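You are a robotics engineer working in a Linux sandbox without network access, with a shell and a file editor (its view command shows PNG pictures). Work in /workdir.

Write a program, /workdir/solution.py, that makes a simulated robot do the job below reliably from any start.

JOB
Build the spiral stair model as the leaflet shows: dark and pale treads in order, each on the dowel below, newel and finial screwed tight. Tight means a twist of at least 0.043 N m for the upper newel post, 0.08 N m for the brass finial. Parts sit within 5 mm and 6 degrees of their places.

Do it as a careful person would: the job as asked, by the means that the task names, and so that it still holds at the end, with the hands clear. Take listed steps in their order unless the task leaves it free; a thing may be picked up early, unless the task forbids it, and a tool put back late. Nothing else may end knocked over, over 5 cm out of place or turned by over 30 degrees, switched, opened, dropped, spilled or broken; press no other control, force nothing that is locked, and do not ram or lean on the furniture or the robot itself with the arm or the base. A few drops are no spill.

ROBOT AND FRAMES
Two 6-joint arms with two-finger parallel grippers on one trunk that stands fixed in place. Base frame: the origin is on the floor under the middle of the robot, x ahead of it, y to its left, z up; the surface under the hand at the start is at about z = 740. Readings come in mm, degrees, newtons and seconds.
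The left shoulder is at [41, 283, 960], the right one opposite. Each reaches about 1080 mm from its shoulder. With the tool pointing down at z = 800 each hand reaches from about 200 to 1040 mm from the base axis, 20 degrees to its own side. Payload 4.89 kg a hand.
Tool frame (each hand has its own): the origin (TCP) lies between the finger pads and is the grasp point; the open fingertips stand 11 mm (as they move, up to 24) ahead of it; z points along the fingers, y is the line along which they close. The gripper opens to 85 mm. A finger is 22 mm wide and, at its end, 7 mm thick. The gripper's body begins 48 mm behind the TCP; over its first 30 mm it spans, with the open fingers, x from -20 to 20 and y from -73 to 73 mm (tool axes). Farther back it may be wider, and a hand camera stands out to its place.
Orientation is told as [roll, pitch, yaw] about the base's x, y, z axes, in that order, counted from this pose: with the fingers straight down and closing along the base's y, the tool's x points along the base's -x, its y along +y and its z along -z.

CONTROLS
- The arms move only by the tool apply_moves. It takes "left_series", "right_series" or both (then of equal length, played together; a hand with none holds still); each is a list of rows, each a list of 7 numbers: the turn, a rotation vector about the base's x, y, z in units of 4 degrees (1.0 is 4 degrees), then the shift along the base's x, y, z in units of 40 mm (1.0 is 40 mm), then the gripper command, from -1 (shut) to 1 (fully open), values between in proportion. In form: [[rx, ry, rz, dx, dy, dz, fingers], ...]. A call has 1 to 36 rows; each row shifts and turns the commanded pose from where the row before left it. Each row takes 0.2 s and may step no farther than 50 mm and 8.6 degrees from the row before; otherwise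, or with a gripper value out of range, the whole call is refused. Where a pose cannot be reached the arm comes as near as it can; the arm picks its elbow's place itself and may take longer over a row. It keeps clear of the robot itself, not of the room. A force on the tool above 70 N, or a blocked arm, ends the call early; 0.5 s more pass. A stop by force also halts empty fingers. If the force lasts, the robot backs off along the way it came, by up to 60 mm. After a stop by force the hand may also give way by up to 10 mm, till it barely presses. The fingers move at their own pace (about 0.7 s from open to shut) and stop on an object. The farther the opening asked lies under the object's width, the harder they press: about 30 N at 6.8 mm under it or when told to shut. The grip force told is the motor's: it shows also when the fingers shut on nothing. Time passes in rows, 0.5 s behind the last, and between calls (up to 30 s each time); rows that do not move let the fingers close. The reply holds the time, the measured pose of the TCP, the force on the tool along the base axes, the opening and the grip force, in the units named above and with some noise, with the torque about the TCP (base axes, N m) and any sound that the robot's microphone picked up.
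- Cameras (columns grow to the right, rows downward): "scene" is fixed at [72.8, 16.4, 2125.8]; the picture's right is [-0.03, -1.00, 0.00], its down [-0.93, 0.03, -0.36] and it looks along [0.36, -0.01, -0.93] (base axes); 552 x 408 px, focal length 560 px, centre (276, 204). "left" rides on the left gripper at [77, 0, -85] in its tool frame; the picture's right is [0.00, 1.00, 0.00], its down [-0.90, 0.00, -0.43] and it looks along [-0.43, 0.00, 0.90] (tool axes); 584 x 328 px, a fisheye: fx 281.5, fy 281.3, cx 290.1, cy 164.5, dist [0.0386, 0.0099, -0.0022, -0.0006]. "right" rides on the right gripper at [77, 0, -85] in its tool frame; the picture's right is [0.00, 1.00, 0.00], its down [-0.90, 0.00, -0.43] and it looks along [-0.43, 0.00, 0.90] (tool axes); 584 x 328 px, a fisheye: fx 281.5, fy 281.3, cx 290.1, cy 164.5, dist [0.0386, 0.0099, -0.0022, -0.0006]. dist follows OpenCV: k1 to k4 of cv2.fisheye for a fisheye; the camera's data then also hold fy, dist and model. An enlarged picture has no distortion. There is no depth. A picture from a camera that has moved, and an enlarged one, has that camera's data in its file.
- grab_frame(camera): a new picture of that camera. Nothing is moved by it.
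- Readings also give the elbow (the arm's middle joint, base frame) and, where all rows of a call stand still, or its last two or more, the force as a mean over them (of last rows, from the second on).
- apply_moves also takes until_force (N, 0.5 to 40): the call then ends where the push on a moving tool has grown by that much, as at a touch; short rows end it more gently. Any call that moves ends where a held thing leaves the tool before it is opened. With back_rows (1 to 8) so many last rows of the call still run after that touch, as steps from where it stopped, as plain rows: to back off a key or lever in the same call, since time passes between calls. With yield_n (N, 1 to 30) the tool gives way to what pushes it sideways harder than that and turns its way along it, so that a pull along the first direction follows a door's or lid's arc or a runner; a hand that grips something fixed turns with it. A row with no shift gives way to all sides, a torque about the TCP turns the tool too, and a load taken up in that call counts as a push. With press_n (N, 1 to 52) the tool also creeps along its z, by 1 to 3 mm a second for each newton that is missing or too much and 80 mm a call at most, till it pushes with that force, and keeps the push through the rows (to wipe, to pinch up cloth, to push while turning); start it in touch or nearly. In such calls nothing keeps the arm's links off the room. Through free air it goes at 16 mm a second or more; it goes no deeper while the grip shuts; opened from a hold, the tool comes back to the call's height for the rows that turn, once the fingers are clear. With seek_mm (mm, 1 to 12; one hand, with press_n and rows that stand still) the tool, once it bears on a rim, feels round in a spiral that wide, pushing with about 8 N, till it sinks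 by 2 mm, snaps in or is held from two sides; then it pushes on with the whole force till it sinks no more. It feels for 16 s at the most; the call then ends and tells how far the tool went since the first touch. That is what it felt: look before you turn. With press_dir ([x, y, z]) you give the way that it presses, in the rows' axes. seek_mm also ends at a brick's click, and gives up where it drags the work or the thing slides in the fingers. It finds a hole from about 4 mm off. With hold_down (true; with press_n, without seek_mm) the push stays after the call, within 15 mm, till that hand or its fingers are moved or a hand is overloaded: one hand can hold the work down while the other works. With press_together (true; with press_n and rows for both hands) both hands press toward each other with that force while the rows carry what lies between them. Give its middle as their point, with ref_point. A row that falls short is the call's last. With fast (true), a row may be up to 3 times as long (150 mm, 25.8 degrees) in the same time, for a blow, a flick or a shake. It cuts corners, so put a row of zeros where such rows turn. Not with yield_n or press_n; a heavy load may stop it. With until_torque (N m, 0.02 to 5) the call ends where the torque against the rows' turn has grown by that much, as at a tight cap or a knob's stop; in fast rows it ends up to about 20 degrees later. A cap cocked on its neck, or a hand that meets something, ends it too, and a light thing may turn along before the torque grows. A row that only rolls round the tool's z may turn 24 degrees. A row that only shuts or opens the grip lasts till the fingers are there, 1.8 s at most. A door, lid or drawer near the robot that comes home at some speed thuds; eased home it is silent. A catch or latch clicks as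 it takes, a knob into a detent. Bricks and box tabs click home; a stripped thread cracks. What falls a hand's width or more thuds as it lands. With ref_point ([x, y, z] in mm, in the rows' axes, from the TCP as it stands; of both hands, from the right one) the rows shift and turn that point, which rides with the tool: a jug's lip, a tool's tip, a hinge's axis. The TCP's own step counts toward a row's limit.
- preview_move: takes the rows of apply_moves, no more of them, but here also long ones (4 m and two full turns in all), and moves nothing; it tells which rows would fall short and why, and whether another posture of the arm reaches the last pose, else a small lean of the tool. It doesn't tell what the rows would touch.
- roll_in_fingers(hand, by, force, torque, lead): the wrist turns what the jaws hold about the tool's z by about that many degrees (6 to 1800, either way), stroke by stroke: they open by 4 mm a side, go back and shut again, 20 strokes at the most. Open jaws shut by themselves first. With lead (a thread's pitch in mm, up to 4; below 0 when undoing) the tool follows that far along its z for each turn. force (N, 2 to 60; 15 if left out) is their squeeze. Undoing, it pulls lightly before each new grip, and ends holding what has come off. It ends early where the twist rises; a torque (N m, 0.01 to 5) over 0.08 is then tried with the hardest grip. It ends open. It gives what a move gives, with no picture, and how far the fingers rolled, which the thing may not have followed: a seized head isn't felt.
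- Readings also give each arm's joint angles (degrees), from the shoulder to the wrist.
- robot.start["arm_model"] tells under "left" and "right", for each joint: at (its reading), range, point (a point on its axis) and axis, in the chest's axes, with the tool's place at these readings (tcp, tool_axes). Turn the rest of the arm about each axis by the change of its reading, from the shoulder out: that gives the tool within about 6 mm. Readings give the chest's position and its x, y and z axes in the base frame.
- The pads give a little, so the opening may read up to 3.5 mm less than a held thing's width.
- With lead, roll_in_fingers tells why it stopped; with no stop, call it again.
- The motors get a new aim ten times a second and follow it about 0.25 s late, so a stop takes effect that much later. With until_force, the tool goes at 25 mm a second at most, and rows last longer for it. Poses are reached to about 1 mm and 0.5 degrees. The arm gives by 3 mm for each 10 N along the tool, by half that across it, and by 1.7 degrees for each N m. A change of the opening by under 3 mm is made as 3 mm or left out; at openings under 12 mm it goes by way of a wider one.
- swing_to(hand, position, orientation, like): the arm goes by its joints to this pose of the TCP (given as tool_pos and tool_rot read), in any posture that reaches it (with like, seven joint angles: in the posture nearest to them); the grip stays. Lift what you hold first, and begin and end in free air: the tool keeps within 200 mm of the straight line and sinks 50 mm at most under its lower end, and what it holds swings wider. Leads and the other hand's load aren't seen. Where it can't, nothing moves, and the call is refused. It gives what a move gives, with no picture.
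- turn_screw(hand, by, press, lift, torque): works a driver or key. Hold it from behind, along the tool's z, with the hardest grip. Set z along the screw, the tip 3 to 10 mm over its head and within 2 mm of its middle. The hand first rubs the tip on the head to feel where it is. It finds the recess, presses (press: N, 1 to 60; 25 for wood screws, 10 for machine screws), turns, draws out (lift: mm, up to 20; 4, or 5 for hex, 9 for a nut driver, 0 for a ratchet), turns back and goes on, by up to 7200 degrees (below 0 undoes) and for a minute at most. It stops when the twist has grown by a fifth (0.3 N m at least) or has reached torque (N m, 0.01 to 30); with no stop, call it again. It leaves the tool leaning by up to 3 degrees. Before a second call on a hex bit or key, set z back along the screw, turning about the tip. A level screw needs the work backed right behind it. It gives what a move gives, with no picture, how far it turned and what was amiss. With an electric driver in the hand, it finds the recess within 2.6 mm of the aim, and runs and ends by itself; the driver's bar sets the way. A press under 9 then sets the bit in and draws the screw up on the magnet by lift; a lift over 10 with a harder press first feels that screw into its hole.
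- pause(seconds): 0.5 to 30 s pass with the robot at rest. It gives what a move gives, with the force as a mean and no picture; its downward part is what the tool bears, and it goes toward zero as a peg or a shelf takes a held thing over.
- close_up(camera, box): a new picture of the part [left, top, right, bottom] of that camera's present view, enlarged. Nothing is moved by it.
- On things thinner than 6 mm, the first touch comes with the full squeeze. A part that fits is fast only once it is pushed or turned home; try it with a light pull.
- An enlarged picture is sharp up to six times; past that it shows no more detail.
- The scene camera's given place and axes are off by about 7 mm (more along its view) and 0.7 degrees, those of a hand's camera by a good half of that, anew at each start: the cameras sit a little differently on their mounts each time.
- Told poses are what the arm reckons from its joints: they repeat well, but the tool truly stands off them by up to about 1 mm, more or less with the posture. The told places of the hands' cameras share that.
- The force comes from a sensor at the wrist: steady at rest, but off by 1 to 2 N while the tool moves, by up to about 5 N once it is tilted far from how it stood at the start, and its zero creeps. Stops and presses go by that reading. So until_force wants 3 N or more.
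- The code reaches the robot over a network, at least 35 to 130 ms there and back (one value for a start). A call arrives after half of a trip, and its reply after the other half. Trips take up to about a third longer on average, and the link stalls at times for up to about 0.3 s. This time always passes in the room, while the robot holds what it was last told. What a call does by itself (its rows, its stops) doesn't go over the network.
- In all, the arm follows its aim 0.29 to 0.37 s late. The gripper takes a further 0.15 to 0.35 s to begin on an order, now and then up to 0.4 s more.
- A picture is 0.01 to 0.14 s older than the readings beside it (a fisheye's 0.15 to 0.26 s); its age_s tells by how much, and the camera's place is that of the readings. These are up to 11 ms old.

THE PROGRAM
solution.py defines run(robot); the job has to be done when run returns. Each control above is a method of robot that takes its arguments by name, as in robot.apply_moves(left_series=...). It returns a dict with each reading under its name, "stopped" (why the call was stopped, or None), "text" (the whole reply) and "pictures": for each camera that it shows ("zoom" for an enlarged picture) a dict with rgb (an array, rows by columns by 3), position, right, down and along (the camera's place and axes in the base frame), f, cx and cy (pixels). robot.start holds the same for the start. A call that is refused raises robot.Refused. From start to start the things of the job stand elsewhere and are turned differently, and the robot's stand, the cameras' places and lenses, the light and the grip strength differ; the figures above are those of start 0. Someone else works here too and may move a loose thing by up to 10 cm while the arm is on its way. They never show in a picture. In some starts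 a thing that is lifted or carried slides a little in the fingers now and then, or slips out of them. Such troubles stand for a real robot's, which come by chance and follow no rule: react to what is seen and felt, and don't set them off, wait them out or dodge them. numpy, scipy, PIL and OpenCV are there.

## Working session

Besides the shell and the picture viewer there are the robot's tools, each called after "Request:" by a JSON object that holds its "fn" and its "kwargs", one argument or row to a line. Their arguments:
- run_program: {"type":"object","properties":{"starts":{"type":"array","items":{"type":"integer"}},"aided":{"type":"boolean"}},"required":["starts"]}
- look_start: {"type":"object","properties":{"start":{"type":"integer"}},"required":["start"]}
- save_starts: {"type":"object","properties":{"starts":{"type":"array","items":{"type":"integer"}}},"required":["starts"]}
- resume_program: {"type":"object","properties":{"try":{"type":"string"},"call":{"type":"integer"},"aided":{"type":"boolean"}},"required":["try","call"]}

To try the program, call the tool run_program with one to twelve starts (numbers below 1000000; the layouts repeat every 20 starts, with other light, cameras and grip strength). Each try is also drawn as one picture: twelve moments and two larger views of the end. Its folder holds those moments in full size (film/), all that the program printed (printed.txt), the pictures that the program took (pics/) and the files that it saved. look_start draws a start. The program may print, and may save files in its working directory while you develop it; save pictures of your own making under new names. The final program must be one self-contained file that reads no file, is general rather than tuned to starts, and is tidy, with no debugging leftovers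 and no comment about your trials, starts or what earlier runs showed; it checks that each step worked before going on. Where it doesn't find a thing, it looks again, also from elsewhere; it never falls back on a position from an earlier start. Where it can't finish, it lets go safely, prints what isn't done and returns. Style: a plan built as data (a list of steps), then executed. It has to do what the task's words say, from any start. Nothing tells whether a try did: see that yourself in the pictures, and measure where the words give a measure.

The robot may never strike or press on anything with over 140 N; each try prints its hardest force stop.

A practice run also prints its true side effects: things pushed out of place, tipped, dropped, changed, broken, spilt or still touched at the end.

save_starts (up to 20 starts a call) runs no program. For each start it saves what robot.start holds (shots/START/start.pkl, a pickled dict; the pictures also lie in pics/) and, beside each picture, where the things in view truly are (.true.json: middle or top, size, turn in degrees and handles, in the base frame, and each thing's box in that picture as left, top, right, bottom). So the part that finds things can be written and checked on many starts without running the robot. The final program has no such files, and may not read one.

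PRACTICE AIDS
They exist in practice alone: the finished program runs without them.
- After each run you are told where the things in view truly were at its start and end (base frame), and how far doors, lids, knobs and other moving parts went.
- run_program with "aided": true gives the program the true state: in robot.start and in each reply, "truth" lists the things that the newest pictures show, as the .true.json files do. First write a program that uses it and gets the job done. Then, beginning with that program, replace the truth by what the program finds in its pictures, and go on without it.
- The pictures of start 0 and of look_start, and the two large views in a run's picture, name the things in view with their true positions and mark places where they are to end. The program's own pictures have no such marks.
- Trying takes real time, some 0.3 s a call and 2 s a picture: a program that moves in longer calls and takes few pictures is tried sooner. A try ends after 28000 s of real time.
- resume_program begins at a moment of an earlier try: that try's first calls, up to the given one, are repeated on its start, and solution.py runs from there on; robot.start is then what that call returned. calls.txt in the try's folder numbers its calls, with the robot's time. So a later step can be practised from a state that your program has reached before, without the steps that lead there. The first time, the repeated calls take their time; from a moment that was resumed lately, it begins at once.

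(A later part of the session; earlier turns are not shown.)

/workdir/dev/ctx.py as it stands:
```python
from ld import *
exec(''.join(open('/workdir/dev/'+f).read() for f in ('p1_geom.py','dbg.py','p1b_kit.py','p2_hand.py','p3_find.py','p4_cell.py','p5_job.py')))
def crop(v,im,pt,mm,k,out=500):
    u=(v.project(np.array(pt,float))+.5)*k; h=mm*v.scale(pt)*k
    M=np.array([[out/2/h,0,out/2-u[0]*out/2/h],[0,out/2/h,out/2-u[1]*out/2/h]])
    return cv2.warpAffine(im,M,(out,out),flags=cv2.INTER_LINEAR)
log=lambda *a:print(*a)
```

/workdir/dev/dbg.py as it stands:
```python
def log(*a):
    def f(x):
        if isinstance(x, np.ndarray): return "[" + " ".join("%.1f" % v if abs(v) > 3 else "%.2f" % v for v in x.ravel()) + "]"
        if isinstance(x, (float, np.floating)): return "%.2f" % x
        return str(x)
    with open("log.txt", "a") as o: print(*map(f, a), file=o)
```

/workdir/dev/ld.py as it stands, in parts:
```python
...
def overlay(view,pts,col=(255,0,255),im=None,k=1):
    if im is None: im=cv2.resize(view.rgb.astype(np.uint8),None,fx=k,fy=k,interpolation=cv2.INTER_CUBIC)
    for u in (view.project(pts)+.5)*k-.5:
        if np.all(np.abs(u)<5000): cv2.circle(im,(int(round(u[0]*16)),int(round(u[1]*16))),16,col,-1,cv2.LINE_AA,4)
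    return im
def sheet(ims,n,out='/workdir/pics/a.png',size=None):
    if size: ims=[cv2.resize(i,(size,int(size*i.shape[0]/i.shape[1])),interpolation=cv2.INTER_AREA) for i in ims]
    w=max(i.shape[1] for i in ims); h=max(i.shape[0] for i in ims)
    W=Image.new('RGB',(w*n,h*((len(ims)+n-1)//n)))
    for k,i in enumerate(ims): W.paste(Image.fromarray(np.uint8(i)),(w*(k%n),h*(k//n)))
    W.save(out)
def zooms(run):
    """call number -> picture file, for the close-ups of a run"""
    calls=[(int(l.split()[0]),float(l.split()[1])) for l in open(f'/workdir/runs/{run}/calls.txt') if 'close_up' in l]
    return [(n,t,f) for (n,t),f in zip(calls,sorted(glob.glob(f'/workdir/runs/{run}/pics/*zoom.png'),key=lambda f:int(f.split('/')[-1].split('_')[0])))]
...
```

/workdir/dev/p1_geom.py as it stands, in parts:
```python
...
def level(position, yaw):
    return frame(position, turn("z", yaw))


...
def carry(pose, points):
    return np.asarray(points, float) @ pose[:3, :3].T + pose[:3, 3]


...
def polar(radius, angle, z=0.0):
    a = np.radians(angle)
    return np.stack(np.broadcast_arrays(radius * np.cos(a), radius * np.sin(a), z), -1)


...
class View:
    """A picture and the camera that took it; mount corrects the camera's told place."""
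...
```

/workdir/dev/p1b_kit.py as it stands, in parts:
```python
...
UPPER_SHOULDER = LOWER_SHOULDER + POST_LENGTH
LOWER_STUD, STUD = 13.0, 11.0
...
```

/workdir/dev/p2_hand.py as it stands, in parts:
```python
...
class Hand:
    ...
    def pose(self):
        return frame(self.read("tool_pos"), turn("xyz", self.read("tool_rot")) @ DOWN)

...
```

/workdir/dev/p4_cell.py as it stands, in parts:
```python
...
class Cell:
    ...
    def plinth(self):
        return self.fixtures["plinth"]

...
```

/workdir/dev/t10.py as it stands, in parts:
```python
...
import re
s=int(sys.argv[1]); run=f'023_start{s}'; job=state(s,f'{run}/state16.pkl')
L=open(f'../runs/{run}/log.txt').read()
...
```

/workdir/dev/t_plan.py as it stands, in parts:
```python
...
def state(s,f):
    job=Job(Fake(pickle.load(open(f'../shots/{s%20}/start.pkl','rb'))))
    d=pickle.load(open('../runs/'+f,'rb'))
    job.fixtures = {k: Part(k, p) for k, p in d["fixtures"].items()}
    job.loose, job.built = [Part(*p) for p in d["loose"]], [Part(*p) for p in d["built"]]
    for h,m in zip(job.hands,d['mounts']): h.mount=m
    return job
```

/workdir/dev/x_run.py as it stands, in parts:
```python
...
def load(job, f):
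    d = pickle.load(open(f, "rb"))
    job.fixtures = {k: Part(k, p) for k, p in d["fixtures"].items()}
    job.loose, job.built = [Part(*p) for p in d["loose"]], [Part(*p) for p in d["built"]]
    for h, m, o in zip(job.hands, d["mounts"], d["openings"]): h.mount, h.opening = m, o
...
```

View /workdir/pics/a.png

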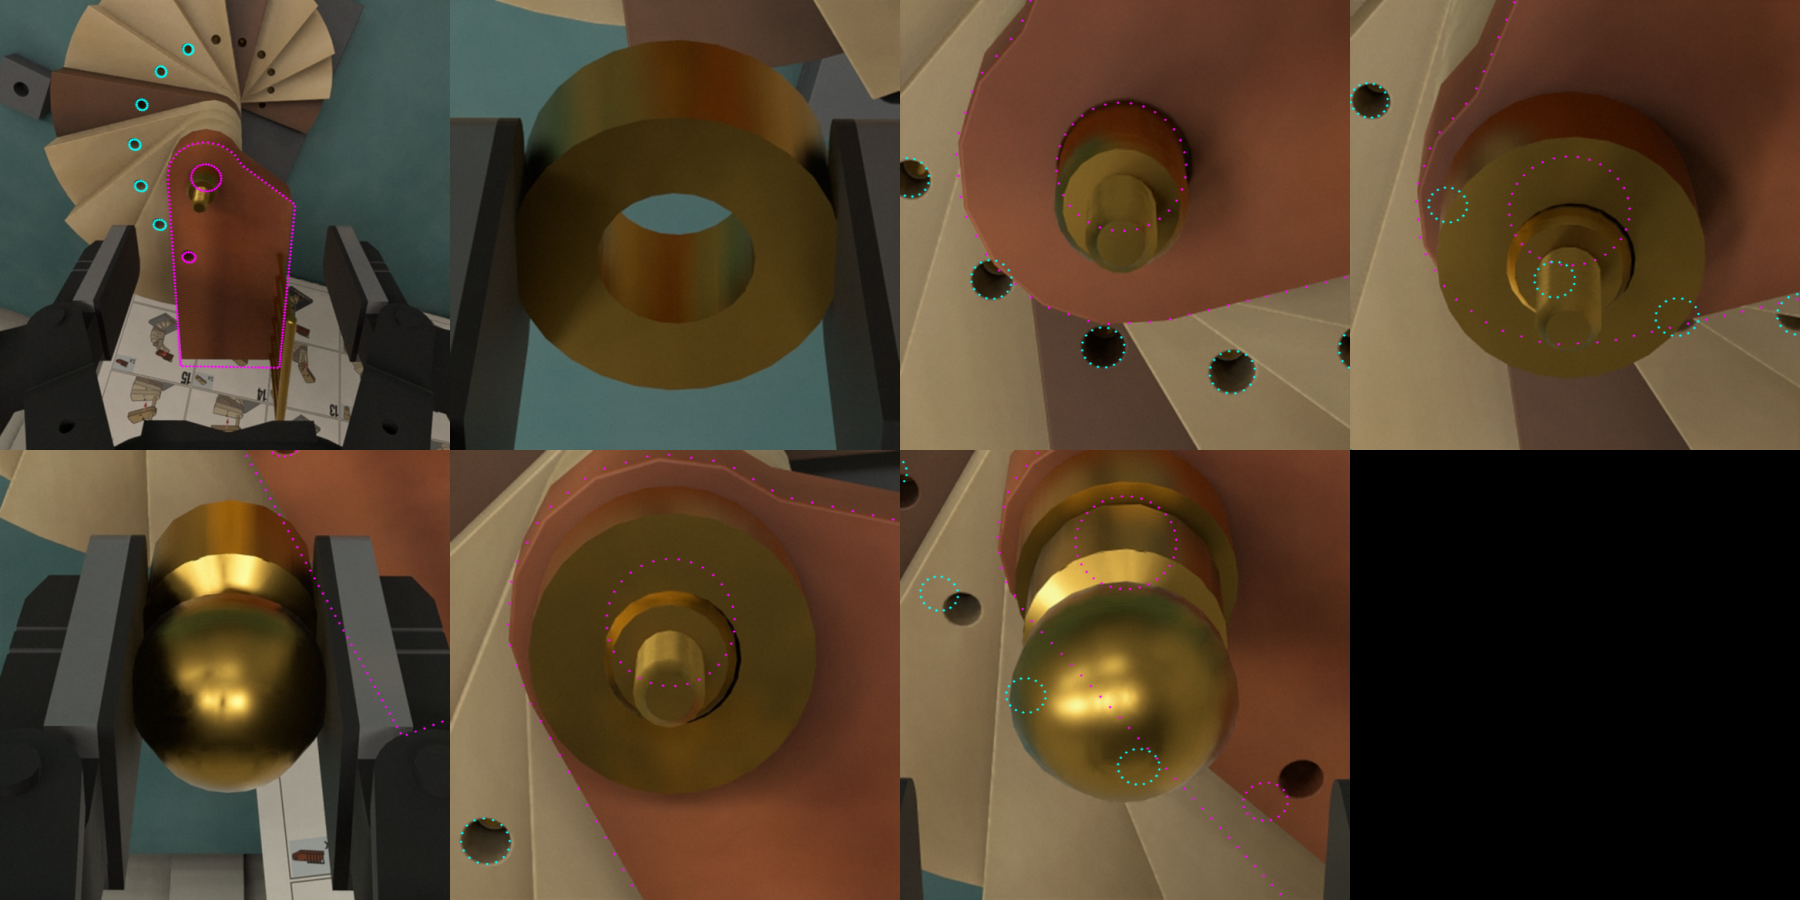

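View /workdir/runs/023_start139/film.png

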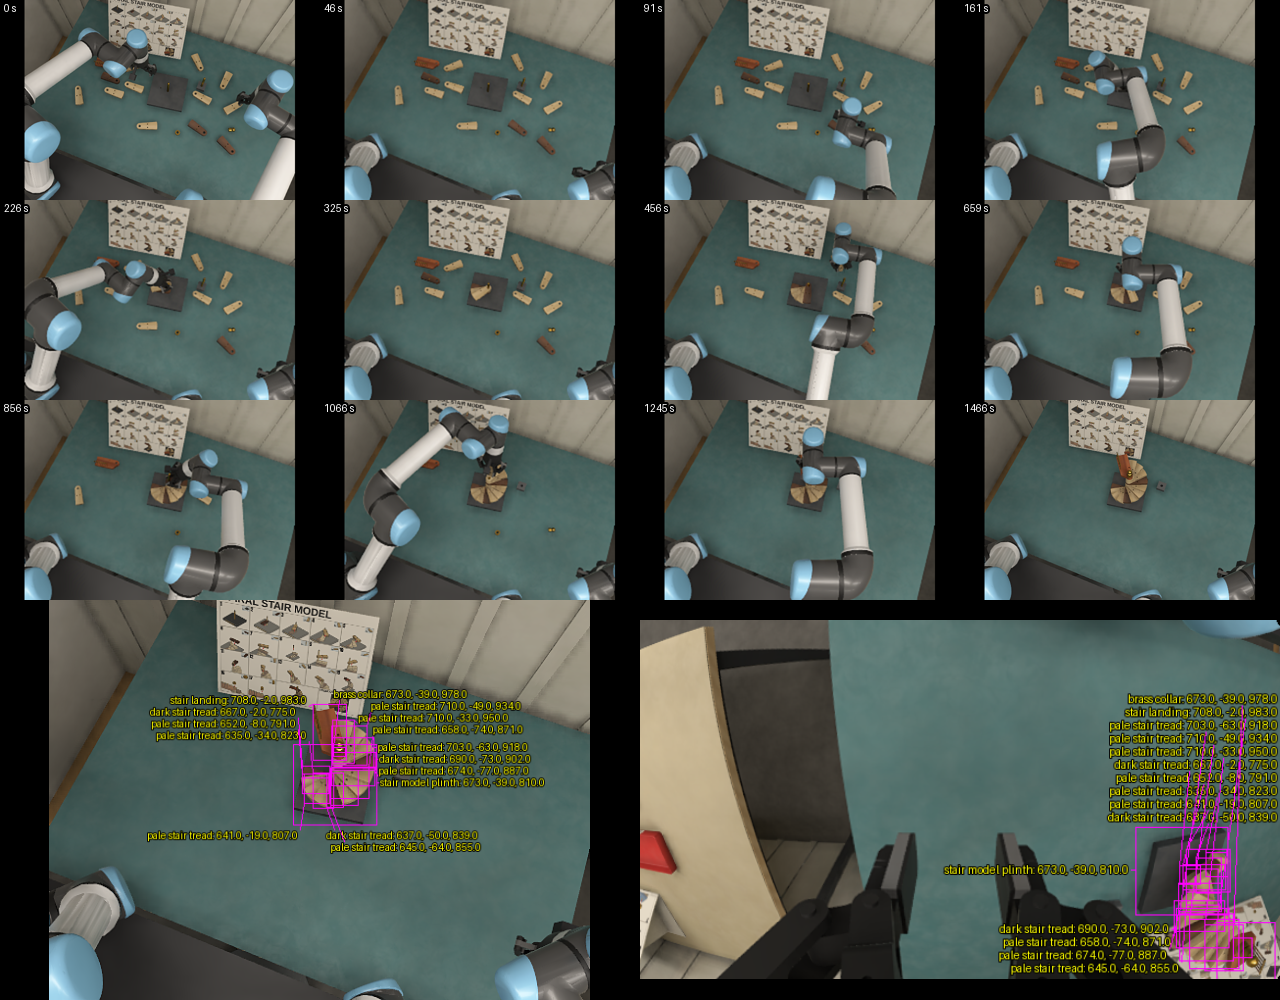

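```bash
cd /workdir/runs; for nd in 139:7 140:3 141:3 142:2 144:2 145:1 147:1 148:1 149:1 143:0 146:0 138:-1; do n=${nd%:*}; echo "== $nd $(grep '^grip' 023_start$n/log.txt | tail -1) | $(grep '^sight' 023_start$n/log.txt | tail -1 | cut -c1-60)"; grep "^roll" 023_start$n/log.txt | tail -7 | cut -d'[' -f2 | cut -d']' -f1 | tr '\n' '|'; echo; done; sed -n 545,583p 023_start139/calls.txt
```

```text
== 139:7 grip right (0, 0, 0) 22.30 | sight [0.19 0.61 -0.03] [0.05 -0.73 -0.00] 0.92 newel [-0.08
673.2 -39.1 1020.4|673.1 -39.2 1020.0|673.5 -39.5 1019.8|673.4 -39.2 1018.9|672.9 -39.2 1018.3|673.1 -39.3 1018.0|673.8 -39.4 1018.0|
== 140:3 grip right (0, -45, 0) 22.40 | sight [-0.94 0.37 -1.06] [-0.43 -0.43 0.00] 0.80 newel [0.76
652.4 2.90 1024.3|652.0 3.3 1023.8|651.9 3.7 1022.5|651.3 4.0 1022.0|652.1 3.00 1021.3|651.7 3.2 1019.9|652.3 3.4 1019.8|
== 141:3 grip right (0, 0, 0) 22.30 | sight [0.81 1.63 -0.00] [-0.18 -0.69 0.00] 0.92 newel [0.04 
535.3 -2.70 1020.8|534.9 -2.30 1020.6|535.3 -2.30 1020.4|535.5 -2.40 1019.9|535.5 -2.40 1019.2|534.6 -2.40 1018.6|535.8 -2.30 1018.6|
== 142:2 grip right (0, -45, 0) 22.30 | sight [0.12 -0.24 -0.54] [-0.50 -0.48 -0.00] 0.95 newel [-0.
558.5 102.2 1021.2|558.6 101.9 1020.5|558.9 101.8 1020.1|559.6 101.7 1019.7|558.3 102.0 1018.2|559.0 101.8 1017.7|559.0 102.0 1017.8|
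== 144:2 grip right (0, 0, 0) 22.40 | sight [-0.53 -0.95 -0.12] [0.30 -0.03 0.00] 0.87 newel [-1.1
632.7 -60.4 1020.7|631.9 -60.5 1020.3|631.9 -60.6 1019.6|632.2 -60.6 1018.7|632.3 -60.7 1018.0|631.9 -60.8 1017.7|632.8 -60.9 1017.7|
== 145:1 grip right (0, 0, 0) 22.40 | sight [0.69 0.95 -0.06] [-0.10 -0.67 0.00] 0.87 newel [0.28 
657.6 -44.7 1020.6|656.3 -44.9 1019.8|657.2 -44.6 1019.8|656.8 -45.1 1018.6|657.9 -44.8 1017.7|656.6 -44.7 1017.4|658.0 -44.9 1017.3|
== 147:1 grip right (0, 0, 0) 22.10 | sight [0.35 0.90 -0.05] [-0.08 -0.17 -0.00] 0.95 newel [-0.2
749.8 -107.5 1019.7|750.2 -107.1 1019.4|749.9 -107.0 1018.8|749.8 -107.0 1017.8|749.6 -107.2 1017.0|750.0 -107.3 1016.4|748.8 -107.1 1016.7|
== 148:1 grip right (0, 0, 0) 22.40 | sight [0.18 0.33 -0.55] [-0.07 -0.48 -0.00] 0.88 newel [-0.2
552.8 8.0 1020.4|552.5 8.0 1019.4|552.2 8.2 1018.3|552.3 7.8 1016.9|552.9 7.8 1016.0|552.4 7.9 1015.7|552.0 8.1 1015.6|
== 149:1 grip right (0, -45, 0) 22.30 | sight [0.39 1.50 -0.36] [-0.24 -0.28 -0.00] 0.95 newel [-0.9
600.0 8.8 1021.3|600.9 9.1 1020.1|599.8 8.9 1019.2|599.4 9.5 1018.4|600.1 8.4 1017.0|599.8 8.7 1016.5|600.5 8.7 1016.7|
== 143:0 grip right (0, 0, 0) 22.40 | sight [-0.28 -0.25 -0.13] [0.00 -0.08 0.00] 0.90 newel [-0.5
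607.4 -3.1 1021.0|607.4 -3.3 1020.0|607.2 -3.1 1019.3|607.3 -3.3 1018.9|606.9 -3.2 1018.2|607.3 -3.4 1017.3|608.4 -3.4 1017.9|
== 146:0 grip right (0, 0, 0) 22.60 | sight [-0.09 -0.07 -0.65] [0.25 -0.01 -0.00] 0.84 newel [-0.
650.4 100.5 1020.0|650.1 100.7 1019.5|650.3 100.7 1019.4|650.3 100.6 1017.7|649.6 100.6 1016.7|650.1 100.6 1016.1|650.4 100.5 1016.2|
== 138:-1 grip right (0, -45, 0) 22.30 | sight [-0.02 -1.61 -0.02] [-0.41 -0.56 0.00] 0.82 newel [-0.
705.2 -93.2 1019.3|705.4 -93.2 1019.1|704.6 -92.3 1018.5|705.5 -93.2 1018.1|705.0 -92.7 1017.6|705.8 -92.8 1017.4|703.6 -92.9 1017.4|
545 1226.4 s apply_moves
546 1228.4 s apply_moves
547 1230.7 s apply_moves
548 1234.8 s apply_moves
549 1234.9 s close_up
550 1235.0 s close_up
551 1237.0 s apply_moves
552 1238.1 s apply_moves
553 1239.2 s apply_moves
554 1240.5 s apply_moves
555 1242.8 s apply_moves
556 1244.6 s apply_moves
557 1245.9 s apply_moves
558 1247.6 s apply_moves
559 1248.9 s apply_moves
560 1250.6 s apply_moves
561 1251.9 s apply_moves
562 1253.6 s apply_moves
563 1254.9 s apply_moves
564 1283.2 s roll_in_fingers
565 1284.5 s apply_moves
566 1312.8 s roll_in_fingers
567 1314.1 s apply_moves
568 1342.5 s roll_in_fingers
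569 1343.8 s apply_moves
570 1373.3 s roll_in_fingers
571 1374.5 s apply_moves
572 1403.5 s roll_in_fingers
573 1404.8 s apply_moves
574 1440.8 s roll_in_fingers
575 1442.1 s apply_moves
576 1454.6 s roll_in_fingers
577 1455.9 s apply_moves
578 1457.8 s apply_moves
579 1457.9 s close_up
580 1459.2 s apply_moves
581 1460.5 s apply_moves
582 1461.4 s apply_moves
583 1465.8 s apply_moves
```

```bash
cd /workdir/runs; for n in 138 140 141 143 144 145 146 148; do echo == $n; grep "^plinth by\|TROUBLE\|on newel\|^wood \|make way\|^== state" 023_start$n/log.txt | awk '/^== state/{s=$3; next} {print "  ["s"] "$0}' | cut -c1-130; done
```

```text
== 138
  [] plinth by plinth [-1.41 0.06 -0.72] -0.09 0.68
  [10] !! TROUBLE the pale part slipped out t 934.50
  [10] plinth by dark [-0.41 0.57 -1.24] 0.07 0.72
  [10] !! TROUBLE the pale part is not where it was t 1001.10
  [10] plinth by dark [0.55 -0.90 -0.96] -0.26 0.75
  [10] wood at [618.7 122.2] t 1112.50
  [10] wood pale [652.0 147.1 755.7] [0.00 0.00 1.00] 0.80
  [10] !! TROUBLE the pale part slipped out t 1144.80
  [10] plinth by dark [0.39 -0.70 -1.19] -0.29 0.74
  [10] !! TROUBLE the pale part is not where it was t 1247.10
  [10] plinth by dark [-0.99 0.40 -1.28] -0.16 0.70
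  [10] wood at [582.1 117.6] t 1363.40
  [10] wood pale [539.5 112.9 744.2] [0.01 0.24 -0.97] 0.70
  [10] wood at [513.4 -216.6] t 1453.30
  [10] wood pale [466.1 -262.8 756.2] [-0.00 -0.01 1.00] 0.94
  [13] !! TROUBLE the landing part could not be lifted t 1637.70
  [13] plinth by pale [0.65 0.28 -1.13] -0.37 0.97
  [14] !! TROUBLE no collar part is to be had t 1742.70
  [14] plinth by landing [1.16 -1.10 -1.03] -0.46 0.67
  [14] !! TROUBLE no collar part is to be had t 1796.30
  [14] plinth by landing [-0.60 -0.60 -0.74] -0.63 0.66
  [14] !! TROUBLE no collar part is to be had t 1886.80
  [14] plinth by landing [-0.31 -0.58 -0.38] -0.62 0.68
  [15] !! TROUBLE the finial part slipped out t 2047.00
  [15] plinth by landing [0.70 0.25 -0.54] -0.62 0.63
== 140
  [] plinth by plinth [-0.03 -1.11 -1.98] -0.08 0.61
  [7] !! TROUBLE the pale part has shifted in the fingers t 946.00
  [7] plinth by pale [-0.15 1.14 -1.78] 4.03 0.82
  [11] !! TROUBLE the pale part slipped out t 1319.20
  [11] plinth by pale [-0.03 0.52 -1.47] 4.05 0.88
  [15] !! TROUBLE the finial part slipped out t 1628.30
  [15] plinth by landing [0.39 0.17 -0.94] 3.55 0.53
== 141
  [] plinth by plinth [-10.9 2.89 -1.52] -0.10 0.32
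  [] !! TROUBLE the plinth is not where it was t 114.50
  [] plinth by plinth [-1.30 1.50 -1.69] -0.01 0.66
== 143
  [] plinth by plinth [-0.33 -2.23 -1.26] 0.01 0.75
  [2] !! TROUBLE the pale part is not where it was t 255.90
  [2] plinth by pale [-0.42 1.32 0.43] -0.38 0.97
== 144
  [] plinth by plinth [-0.58 0.65 -1.88] -0.24 0.74
  [] !! TROUBLE the dark part slipped out t 144.60
  [] plinth by plinth [-0.88 0.83 -2.25] -0.13 0.78
  [7] !! TROUBLE the pale part does not go down to its seat t 919.80
  [7] plinth by pale [-1.21 0.64 -0.34] 3.07 0.92
  [7] !! TROUBLE the pale part slipped out t 1024.10
  [7] plinth by pale [-0.44 -0.38 -0.76] 3.08 0.92
  [7] !! TROUBLE the pale part does not go down to its seat t 1283.20
  [7] plinth by pale [-0.94 0.26 -0.37] 3.39 0.93
  [15] !! TROUBLE the finial part slipped out t 1916.00
  [15] plinth by landing [0.52 -0.06 -0.62] 2.49 0.57
== 145
  [] plinth by plinth [-0.44 -0.47 -0.46] -0.05 0.72
  [] !! TROUBLE the dark part slipped out t 142.00
  [] plinth by plinth [0.01 -0.49 -0.56] -0.03 0.74
  [7] !! TROUBLE the pale part slipped out t 774.30
  [7] plinth by pale [0.17 -0.06 -1.13] 2.07 0.86
  [7] !! TROUBLE the pale part does not go down to its seat t 963.30
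  [7] plinth by pale [-0.53 0.08 -0.75] 2.62 0.93
== 146
  [] plinth by plinth [0.24 -0.35 -2.66] 0.05 0.72
  [1] !! TROUBLE the pale part is not in the fingers t 210.00
  [1] plinth by dark [-0.27 -0.60 -0.78] 0.15 0.87
  [9] !! TROUBLE the dark part slipped out t 880.40
  [9] plinth by pale [-0.27 1.18 -0.16] 0.32 0.88
  [10] !! TROUBLE the pale part is not where it was t 1060.50
  [10] plinth by dark [0.69 -0.09 -1.71] 0.61 0.77
  [10] wood at [518.6 426.8] t 1141.30
  [10] wood pale [556.8 447.7 756.2] [-0.00 -0.01 1.00] 0.97
  [14] !! TROUBLE the collar part slipped out t 1410.70
  [14] plinth by landing [-0.32 -1.22 -1.09] 0.48 0.80
== 148
  [] plinth by plinth [-0.15 1.26 -1.85] 0.02 0.75
  [5] !! TROUBLE the pale part has shifted in the fingers t 463.20
  [5] plinth by dark [0.87 -0.53 -0.19] 0.44 0.64
  [9] !! TROUBLE the dark part is not where it was t 942.00
  [9] plinth by pale [0.66 -1.83 -1.84] 0.43 0.94
  [9] wood at [354.1 -292.2] t 1018.10
  [9] wood pale [381.3 -324.1 755.6] [0.00 0.00 1.00] 0.78
```

```bash
cd /workdir/runs; awk '/^== state 7/{p=1} /^== state 8/{p=0} p' 023_start144/log.txt | sed 's/): the force on the tool changed by as much as was asked; the commanded//; s/: the force on the tool changed by as much as was asked; the commanded p//' | grep -v "^stopped" | cut -c1-140 | head -150
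```

```text
== state 7 t 754.00 call 304
inspect pale [0.01 0.85 -0.06] 0.27 1.00
grip right (-9, 0, 48) 32.70
sight [1.41 0.40 -1.11] [-0.02 -0.21 -1.15] 0.91 newel [4.6 -2.60] 0.50
   sink 1.88 [-2.25 2.28 6.4]
missed -2.12
sight [2.04 0.18 0.73] [-0.00 0.72 -0.52] 0.79 newel [0.52 0.16] 0.52
   sink 1.05 [-5.5 2.83 5.2]
missed -3.06
sight [0.52 -0.04 0.92] [-0.00 0.47 -0.59] 0.74 newel [-0.08 -0.08] 0.52
   sink 1.94 [-5.8 1.66 7.1]
missed -2.27
sight [0.17 -0.10 1.41] [0.00 0.82 -0.46] 0.72 newel [-0.08 -0.20] 0.52
on [-1.74 0.09]
seat 117.77
missed -8.23
sight [-0.08 0.23 1.46] [-0.00 0.45 0.27] 0.62 newel [0.28 0.16] 0.52
on [-1.17 -0.20]
seat 118.30
missed -7.70
sight [-0.38 0.03 0.75] [-0.01 0.43 3.8] 0.63 newel [-0.20 0.16] 0.52
on [-0.52 -0.83]
seat 118.64
missed -7.36
!! TROUBLE the pale part does not go down to its seat t 919.80
put down [-2.57 -0.72 1.10]
stock pa pa pa pa pa da la br br
plinth by pale [-1.21 0.64 -0.34] 3.07 0.92
brass collar [706.5 -500.7 752.2] [-0.00 -0.00 1.00] 1.00
brass finial [798.6 -333.9 751.2] [0.08 -1.00 0.02] 0.97
inspect pale [-1.05 -0.46 -0.16] 0.06 1.00
grip right (-9, 0, 48) 32.70
!! TROUBLE the pale part slipped out t 1024.10
stock pa pa pa da pa pa la br br
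plinth by pale [-0.44 -0.38 -0.76] 3.08 0.92
brass collar [706.5 -500.4 751.8] [0.00 -0.00 1.00] 1.00
brass finial [798.8 -334.1 751.2] [0.08 -1.00 0.02] 0.97
inspect pale [-1.24 -0.18 -0.15] 0.08 1.00
grip right (-9, 0, 48) 32.70
sight [-0.13 -0.34 -0.67] [-0.03 0.20 0.08] 0.87 newel [5.0 -2.72] 0.50
missed 8.11
sight [0.41 0.07 1.66] [-0.00 1.97 -1.03] 0.78 newel [-0.08 0.16] 0.50
missed -1.32
sight [0.26 -0.06 0.88] [-0.01 1.38 -0.06] 0.86 newel [-0.08 -0.08] 0.51
   sink 1.41 [-5.6 2.03 7.3]
missed -2.70
sight [1.48 0.04 1.45] [0.00 0.59 -1.23] 0.77 newel [0.16 0.04] 0.51
on [-1.77 0.05]
   sink 111.76 [0.34 -0.54 -5.0]
seat 118.07
missed -7.93
sight [-0.29 0.08 1.14] [0.00 0.62 0.01] 0.68 newel [-0.32 -0.08] 0.50
on [-1.30 -0.39]
seat 118.92
missed -7.08
sight [0.19 0.17 0.45] [0.01 0.23 -0.30] 0.77 newel [0.28 0.28] 0.50
on [-0.95 -0.48]
seat 118.74
missed -7.26
!! TROUBLE the pale part does not go down to its seat t 1283.20
put down [-0.02 -0.22 1.77]
stock pa pa pa da pa pa la br br
plinth by pale [-0.94 0.26 -0.37] 3.39 0.93
brass collar [706.6 -500.5 752.0] [0.00 -0.00 1.00] 1.00
brass finial [798.5 -334.0 751.2] [0.08 -1.00 0.02] 0.95
inspect pale [-0.64 -0.12 -0.36] 0.26 1.00
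grip right (0, 180, 44) 32.30
sight [0.47 -0.06 -0.48] [-0.06 -0.04 0.32] 0.97 newel [0.04 0.04] 0.70
on [0.51 0.23]
   sink 2.54 [-0.04 -0.13 5.9]
seat -0.56
placed [0.05 -0.01 -1.47] -0.54 0.94 0.84
```

```bash
cd /workdir/dev; awk '/^== state 7/{p=1} /^== state 8/{p=0} p' ../runs/023_start145/log.txt | grep "^sight\|^grip\|missed\|TROU" | cut -c1-110; cat t_newel.py; grep -h "^sight" ../runs/023*/log.txt | awk '{print $NF}' | sort -n | awk '{printf "%s ", $1}'
```

```text
grip right (-9, 0, 48) 32.70
!! TROUBLE the pale part slipped out t 774.30
grip right (-9, 0, 48) 32.70
sight [0.14 0.23 -0.79] [-0.01 0.06 -0.10] 0.81 newel [4.0 -2.84] 0.50
missed 9.87
sight [0.04 0.43 0.16] [-0.01 0.16 0.03] 0.78 newel [0.88 -0.20] 0.50
missed 10.05
sight [-0.30 -0.51 0.25] [-0.03 0.45 -0.05] 0.82 newel [-0.32 -0.08] 0.50
missed 10.41
sight [3.0 0.16 0.30] [-0.01 0.43 0.13] 0.75 newel [0.28 -0.20] 0.50
missed -1.71
sight [0.10 -0.08 0.58] [-0.00 1.03 0.40] 0.66 newel [-0.20 0.04] 0.50
missed -1.11
sight [-0.00 0.19 0.70] [0.00 0.39 0.15] 0.62 newel [-0.32 0.40] 0.50
missed 9.55
!! TROUBLE the pale part does not go down to its seat t 963.30
grip right (0, 180, 44) 32.30
sight [0.20 1.28 -0.19] [-0.09 -0.17 -0.97] 0.94 newel [0.52 -0.20] 0.71
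from ctx import *
import os,re
def cases():
    out=[]
    for s in (100,102,103,104,105,106,107,108,109):
        run=f'020_start{s}'; sts={int(f.split('state')[-1][:-4]):pickle.load(open(f,'rb')) for f in glob.glob(f'../runs/{run}/state*.pkl')}
        st=sts[max(sts)]; xy=st['fixtures']['plinth'][:2,3]
        calls=open(f'../runs/{run}/calls.txt').read().split('\n')
        Z=zooms(run); tpost=[float(l.split()[4]) for l in open(f'../runs/{run}/log.txt') if l.startswith('== state 7 ')]
        for (n0,_,_),(n,t,f) in zip(Z,Z[1:]):
            if n==n0+1:
                d=load(f); m=0 if json.load(open(f[:-4]+'.json'))['position'] is None else None
                out.append((s,t,f,st['mounts'],level((*xy,UPPER_SHOULDER if tpost and t>tpost[0] else LOWER_SHOULDER),0)))
        hands=[l.split()[1] for l in re.findall(r'^(grip \w+).*\n(?:stopped.*\n)*sight',open(f'../runs/{run}/log.txt').read(),re.M)]
        k=[i for i,o in enumerate(out) if o[0]==s]
        assert len(hands)==len(k),(s,len(hands),len(k))
        for i,h in zip(k,hands): out[i]=out[i][:3]+(out[i][3][h=='right'],out[i][4],h)
    return out
def fit_newel(view, pose):
    shifts = grid(np.arange(-5, 5, 0.12), np.arange(-5, 5, 0.12), [0])
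    light = np.log(cv2.GaussianBlur(view.rgb, (0, 0), 0.12 * view.scale(pose[:3, 3])) + 15)
    brass = np.clip((light[..., 1] - light[..., 2] - 0.3) / 0.15, 0, 1)
    score = 0
    for radius, z in ((6.0, -1.0), (5.2, 0), (3.0, STUD - 1.2), (2.0, STUD)):
        rims = [carry(pose, polar(radius + by, np.arange(0, 360, 10), z)) for by in (-0.2, 0.2)]
        inner, outer = (view.project(shifts[:, None] + rim) for rim in rims)
        step = np.linalg.norm(view.sample(inner, light) - view.sample(outer, light), axis=2)
        score = score + np.mean(np.tanh(step / 0.25) * view.sample(inner, brass), axis=1) / 4
    b=score.argmax()
    return shifts[b], float(score.max()), score[np.linalg.norm(shifts-shifts[b],axis=1)>1.2].max()
if __name__=='__main__':
  R={}
  for s,t,f,m,pose,h in cases():
    v=View(load(f),m); by,sc,sec=fit_newel(v,pose); R.setdefault((s,h),[]).append((t,by[0],by[1],sc,sec))
  for k,r in R.items():
    r=np.array(r); md=np.median(r[:,1:3],0)
    print(k,' '.join('%.1f/%.0f/%.0f'%(np.linalg.norm(x[1:3]-md),100*x[3],100*x[4]) for x in r))
0.48 0.49 0.49 0.49 0.49 0.50 0.50 0.50 0.50 0.50 0.50 0.50 0.50 0.50 0.50 0.50 0.50 0.51 0.51 0.51 0.52 0.52 0.52 0.52 0.52 0.59 0.60 0.60 0.61 0.62 0.62 0.62 0.62 0.62 0.62 0.63 0.63 0.63 0.63 0.63 0.63 0.63 0.64 0.64 0.64 0.64 0.64 0.65 0.65 0.66 0.66 0.66 0.66 0.66 0.66 0.66 0.66 0.67 0.67 0.67 0.67 0.67 0.68 0.68 0.68 0.69 0.69 0.69 0.69 0.69 0.69 0.69 0.70 0.70 0.70 0.70 0.70 0.70 0.70 0.71 0.71 0.71 0.71 0.71 0.72 0.72 0.72 0.72 0.72 0.72 0.72 0.72 0.72 0.72 0.72 0.73 0.73 0.73 0.73 0.73 0.73 0.74 0.74 0.74 0.74 0.74 0.74 0.75 0.75 0.75 0.75 0.75 0.75 0.75 0.75 0.76 0.76 0.76 0.76 0.76 0.76 0.76 0.77 0.77 0.77 0.77 0.77 0.77 0.77 0.77 0.77 0.77 0.77 0.78 0.78 0.78 0.78 0.79 0.79 0.79 0.79 0.80 0.80 0.80 0.80 0.80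 0.81 0.81 0.81 0.81 0.82 0.82 0.83 0.83 0.83 0.83 0.83 0.83 0.83 0.84 0.84 0.84 0.84 0.84 0.84 0.84 0.84 0.84 0.85 0.85 0.85 0.85 0.85 0.85 0.85 0.85 0.85 0.85 0.85 0.85 0.85 0.85 0.86 0.86 0.86 0.86 0.86 0.86 0.86 0.86 0.86 0.87 0.87 0.87 0.87 0.87 0.87 0.87 0.87 0.87 0.88 0.88 0.88 0.88 0.88 0.88 0.88 0.89 0.89 0.89 0.89 0.90 0.90 0.90 0.90 0.91 0.92 
```

```bash
cd /workdir/dev; cat > t11.py <<'E'
from t_plan import *
import re
def sightings(run):
    """(state, kind, side, grip, sight line, in-hand file, newel file) of each sighting"""
    Z=zooms(run); pairs=[(f0,f) for (n0,_,f0),(n,t,f) in zip(Z,Z[1:]) if n==n0+1]; out=[]; k=0
    for l in open(f'../runs/{run}/log.txt'):
        if l.startswith('== state'): k=int(l.split()[2])
        if l.startswith('grip'): side=l.split()[1]; g=l[l.index('('):l.index(')')+1]
        if l.startswith('sight'): out.append((k,side,g,l.strip()))
    assert len(out)==len(pairs),(run,len(out),len(pairs))
    return [o+p for o,p in zip(out,pairs)]
if __name__=='__main__':
  ims=[]
  for s in range(138,150):
    run=f'023_start{s}'; job=state(s,f'{run}/state7.pkl')
    for k,side,g,l,f0,f in sightings(run):
        if k==7:
            print(s,side,g,l[l.index('newel'):])
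            v=View(load(f),job.hands[side=='right'].mount); pose=level((*job.plinth.pose[:2,3],UPPER_SHOULDER),0)
            pts=np.concatenate([carry(pose,polar(r,np.arange(0,360,15),z)) for r,z in ((6,-1),(2,STUD))])
            ims.append(overlay(v,pts)); break
  sheet(ims,4,size=420)
E
python3 t11.py
```

```text
138 right (0, 180, 44) newel [0.40 0.52] 0.64
139 left (-9, 0, 48) newel [0.40 -0.44] 0.66
140 right (-9, 0, 48) newel [4.6 -1.88] 0.50
141 right (-9, 0, 48) newel [0.52 -0.08] 0.67
142 left (-9, 0, 48) newel [0.16 -1.88] 0.75
143 right (0, 180, 44) newel [-0.20 0.04] 0.72
144 right (-9, 0, 48) newel [4.6 -2.60] 0.50
145 right (-9, 0, 48) newel [4.0 -2.84] 0.50
146 right (-9, 0, 48) newel [0.88 -0.56] 0.69
147 right (0, 180, 44) newel [0.40 0.64] 0.65
148 left (-9, 0, 48) newel [1.12 0.40] 0.63
149 right (0, 180, 44) newel [0.16 1.00] 0.70
```

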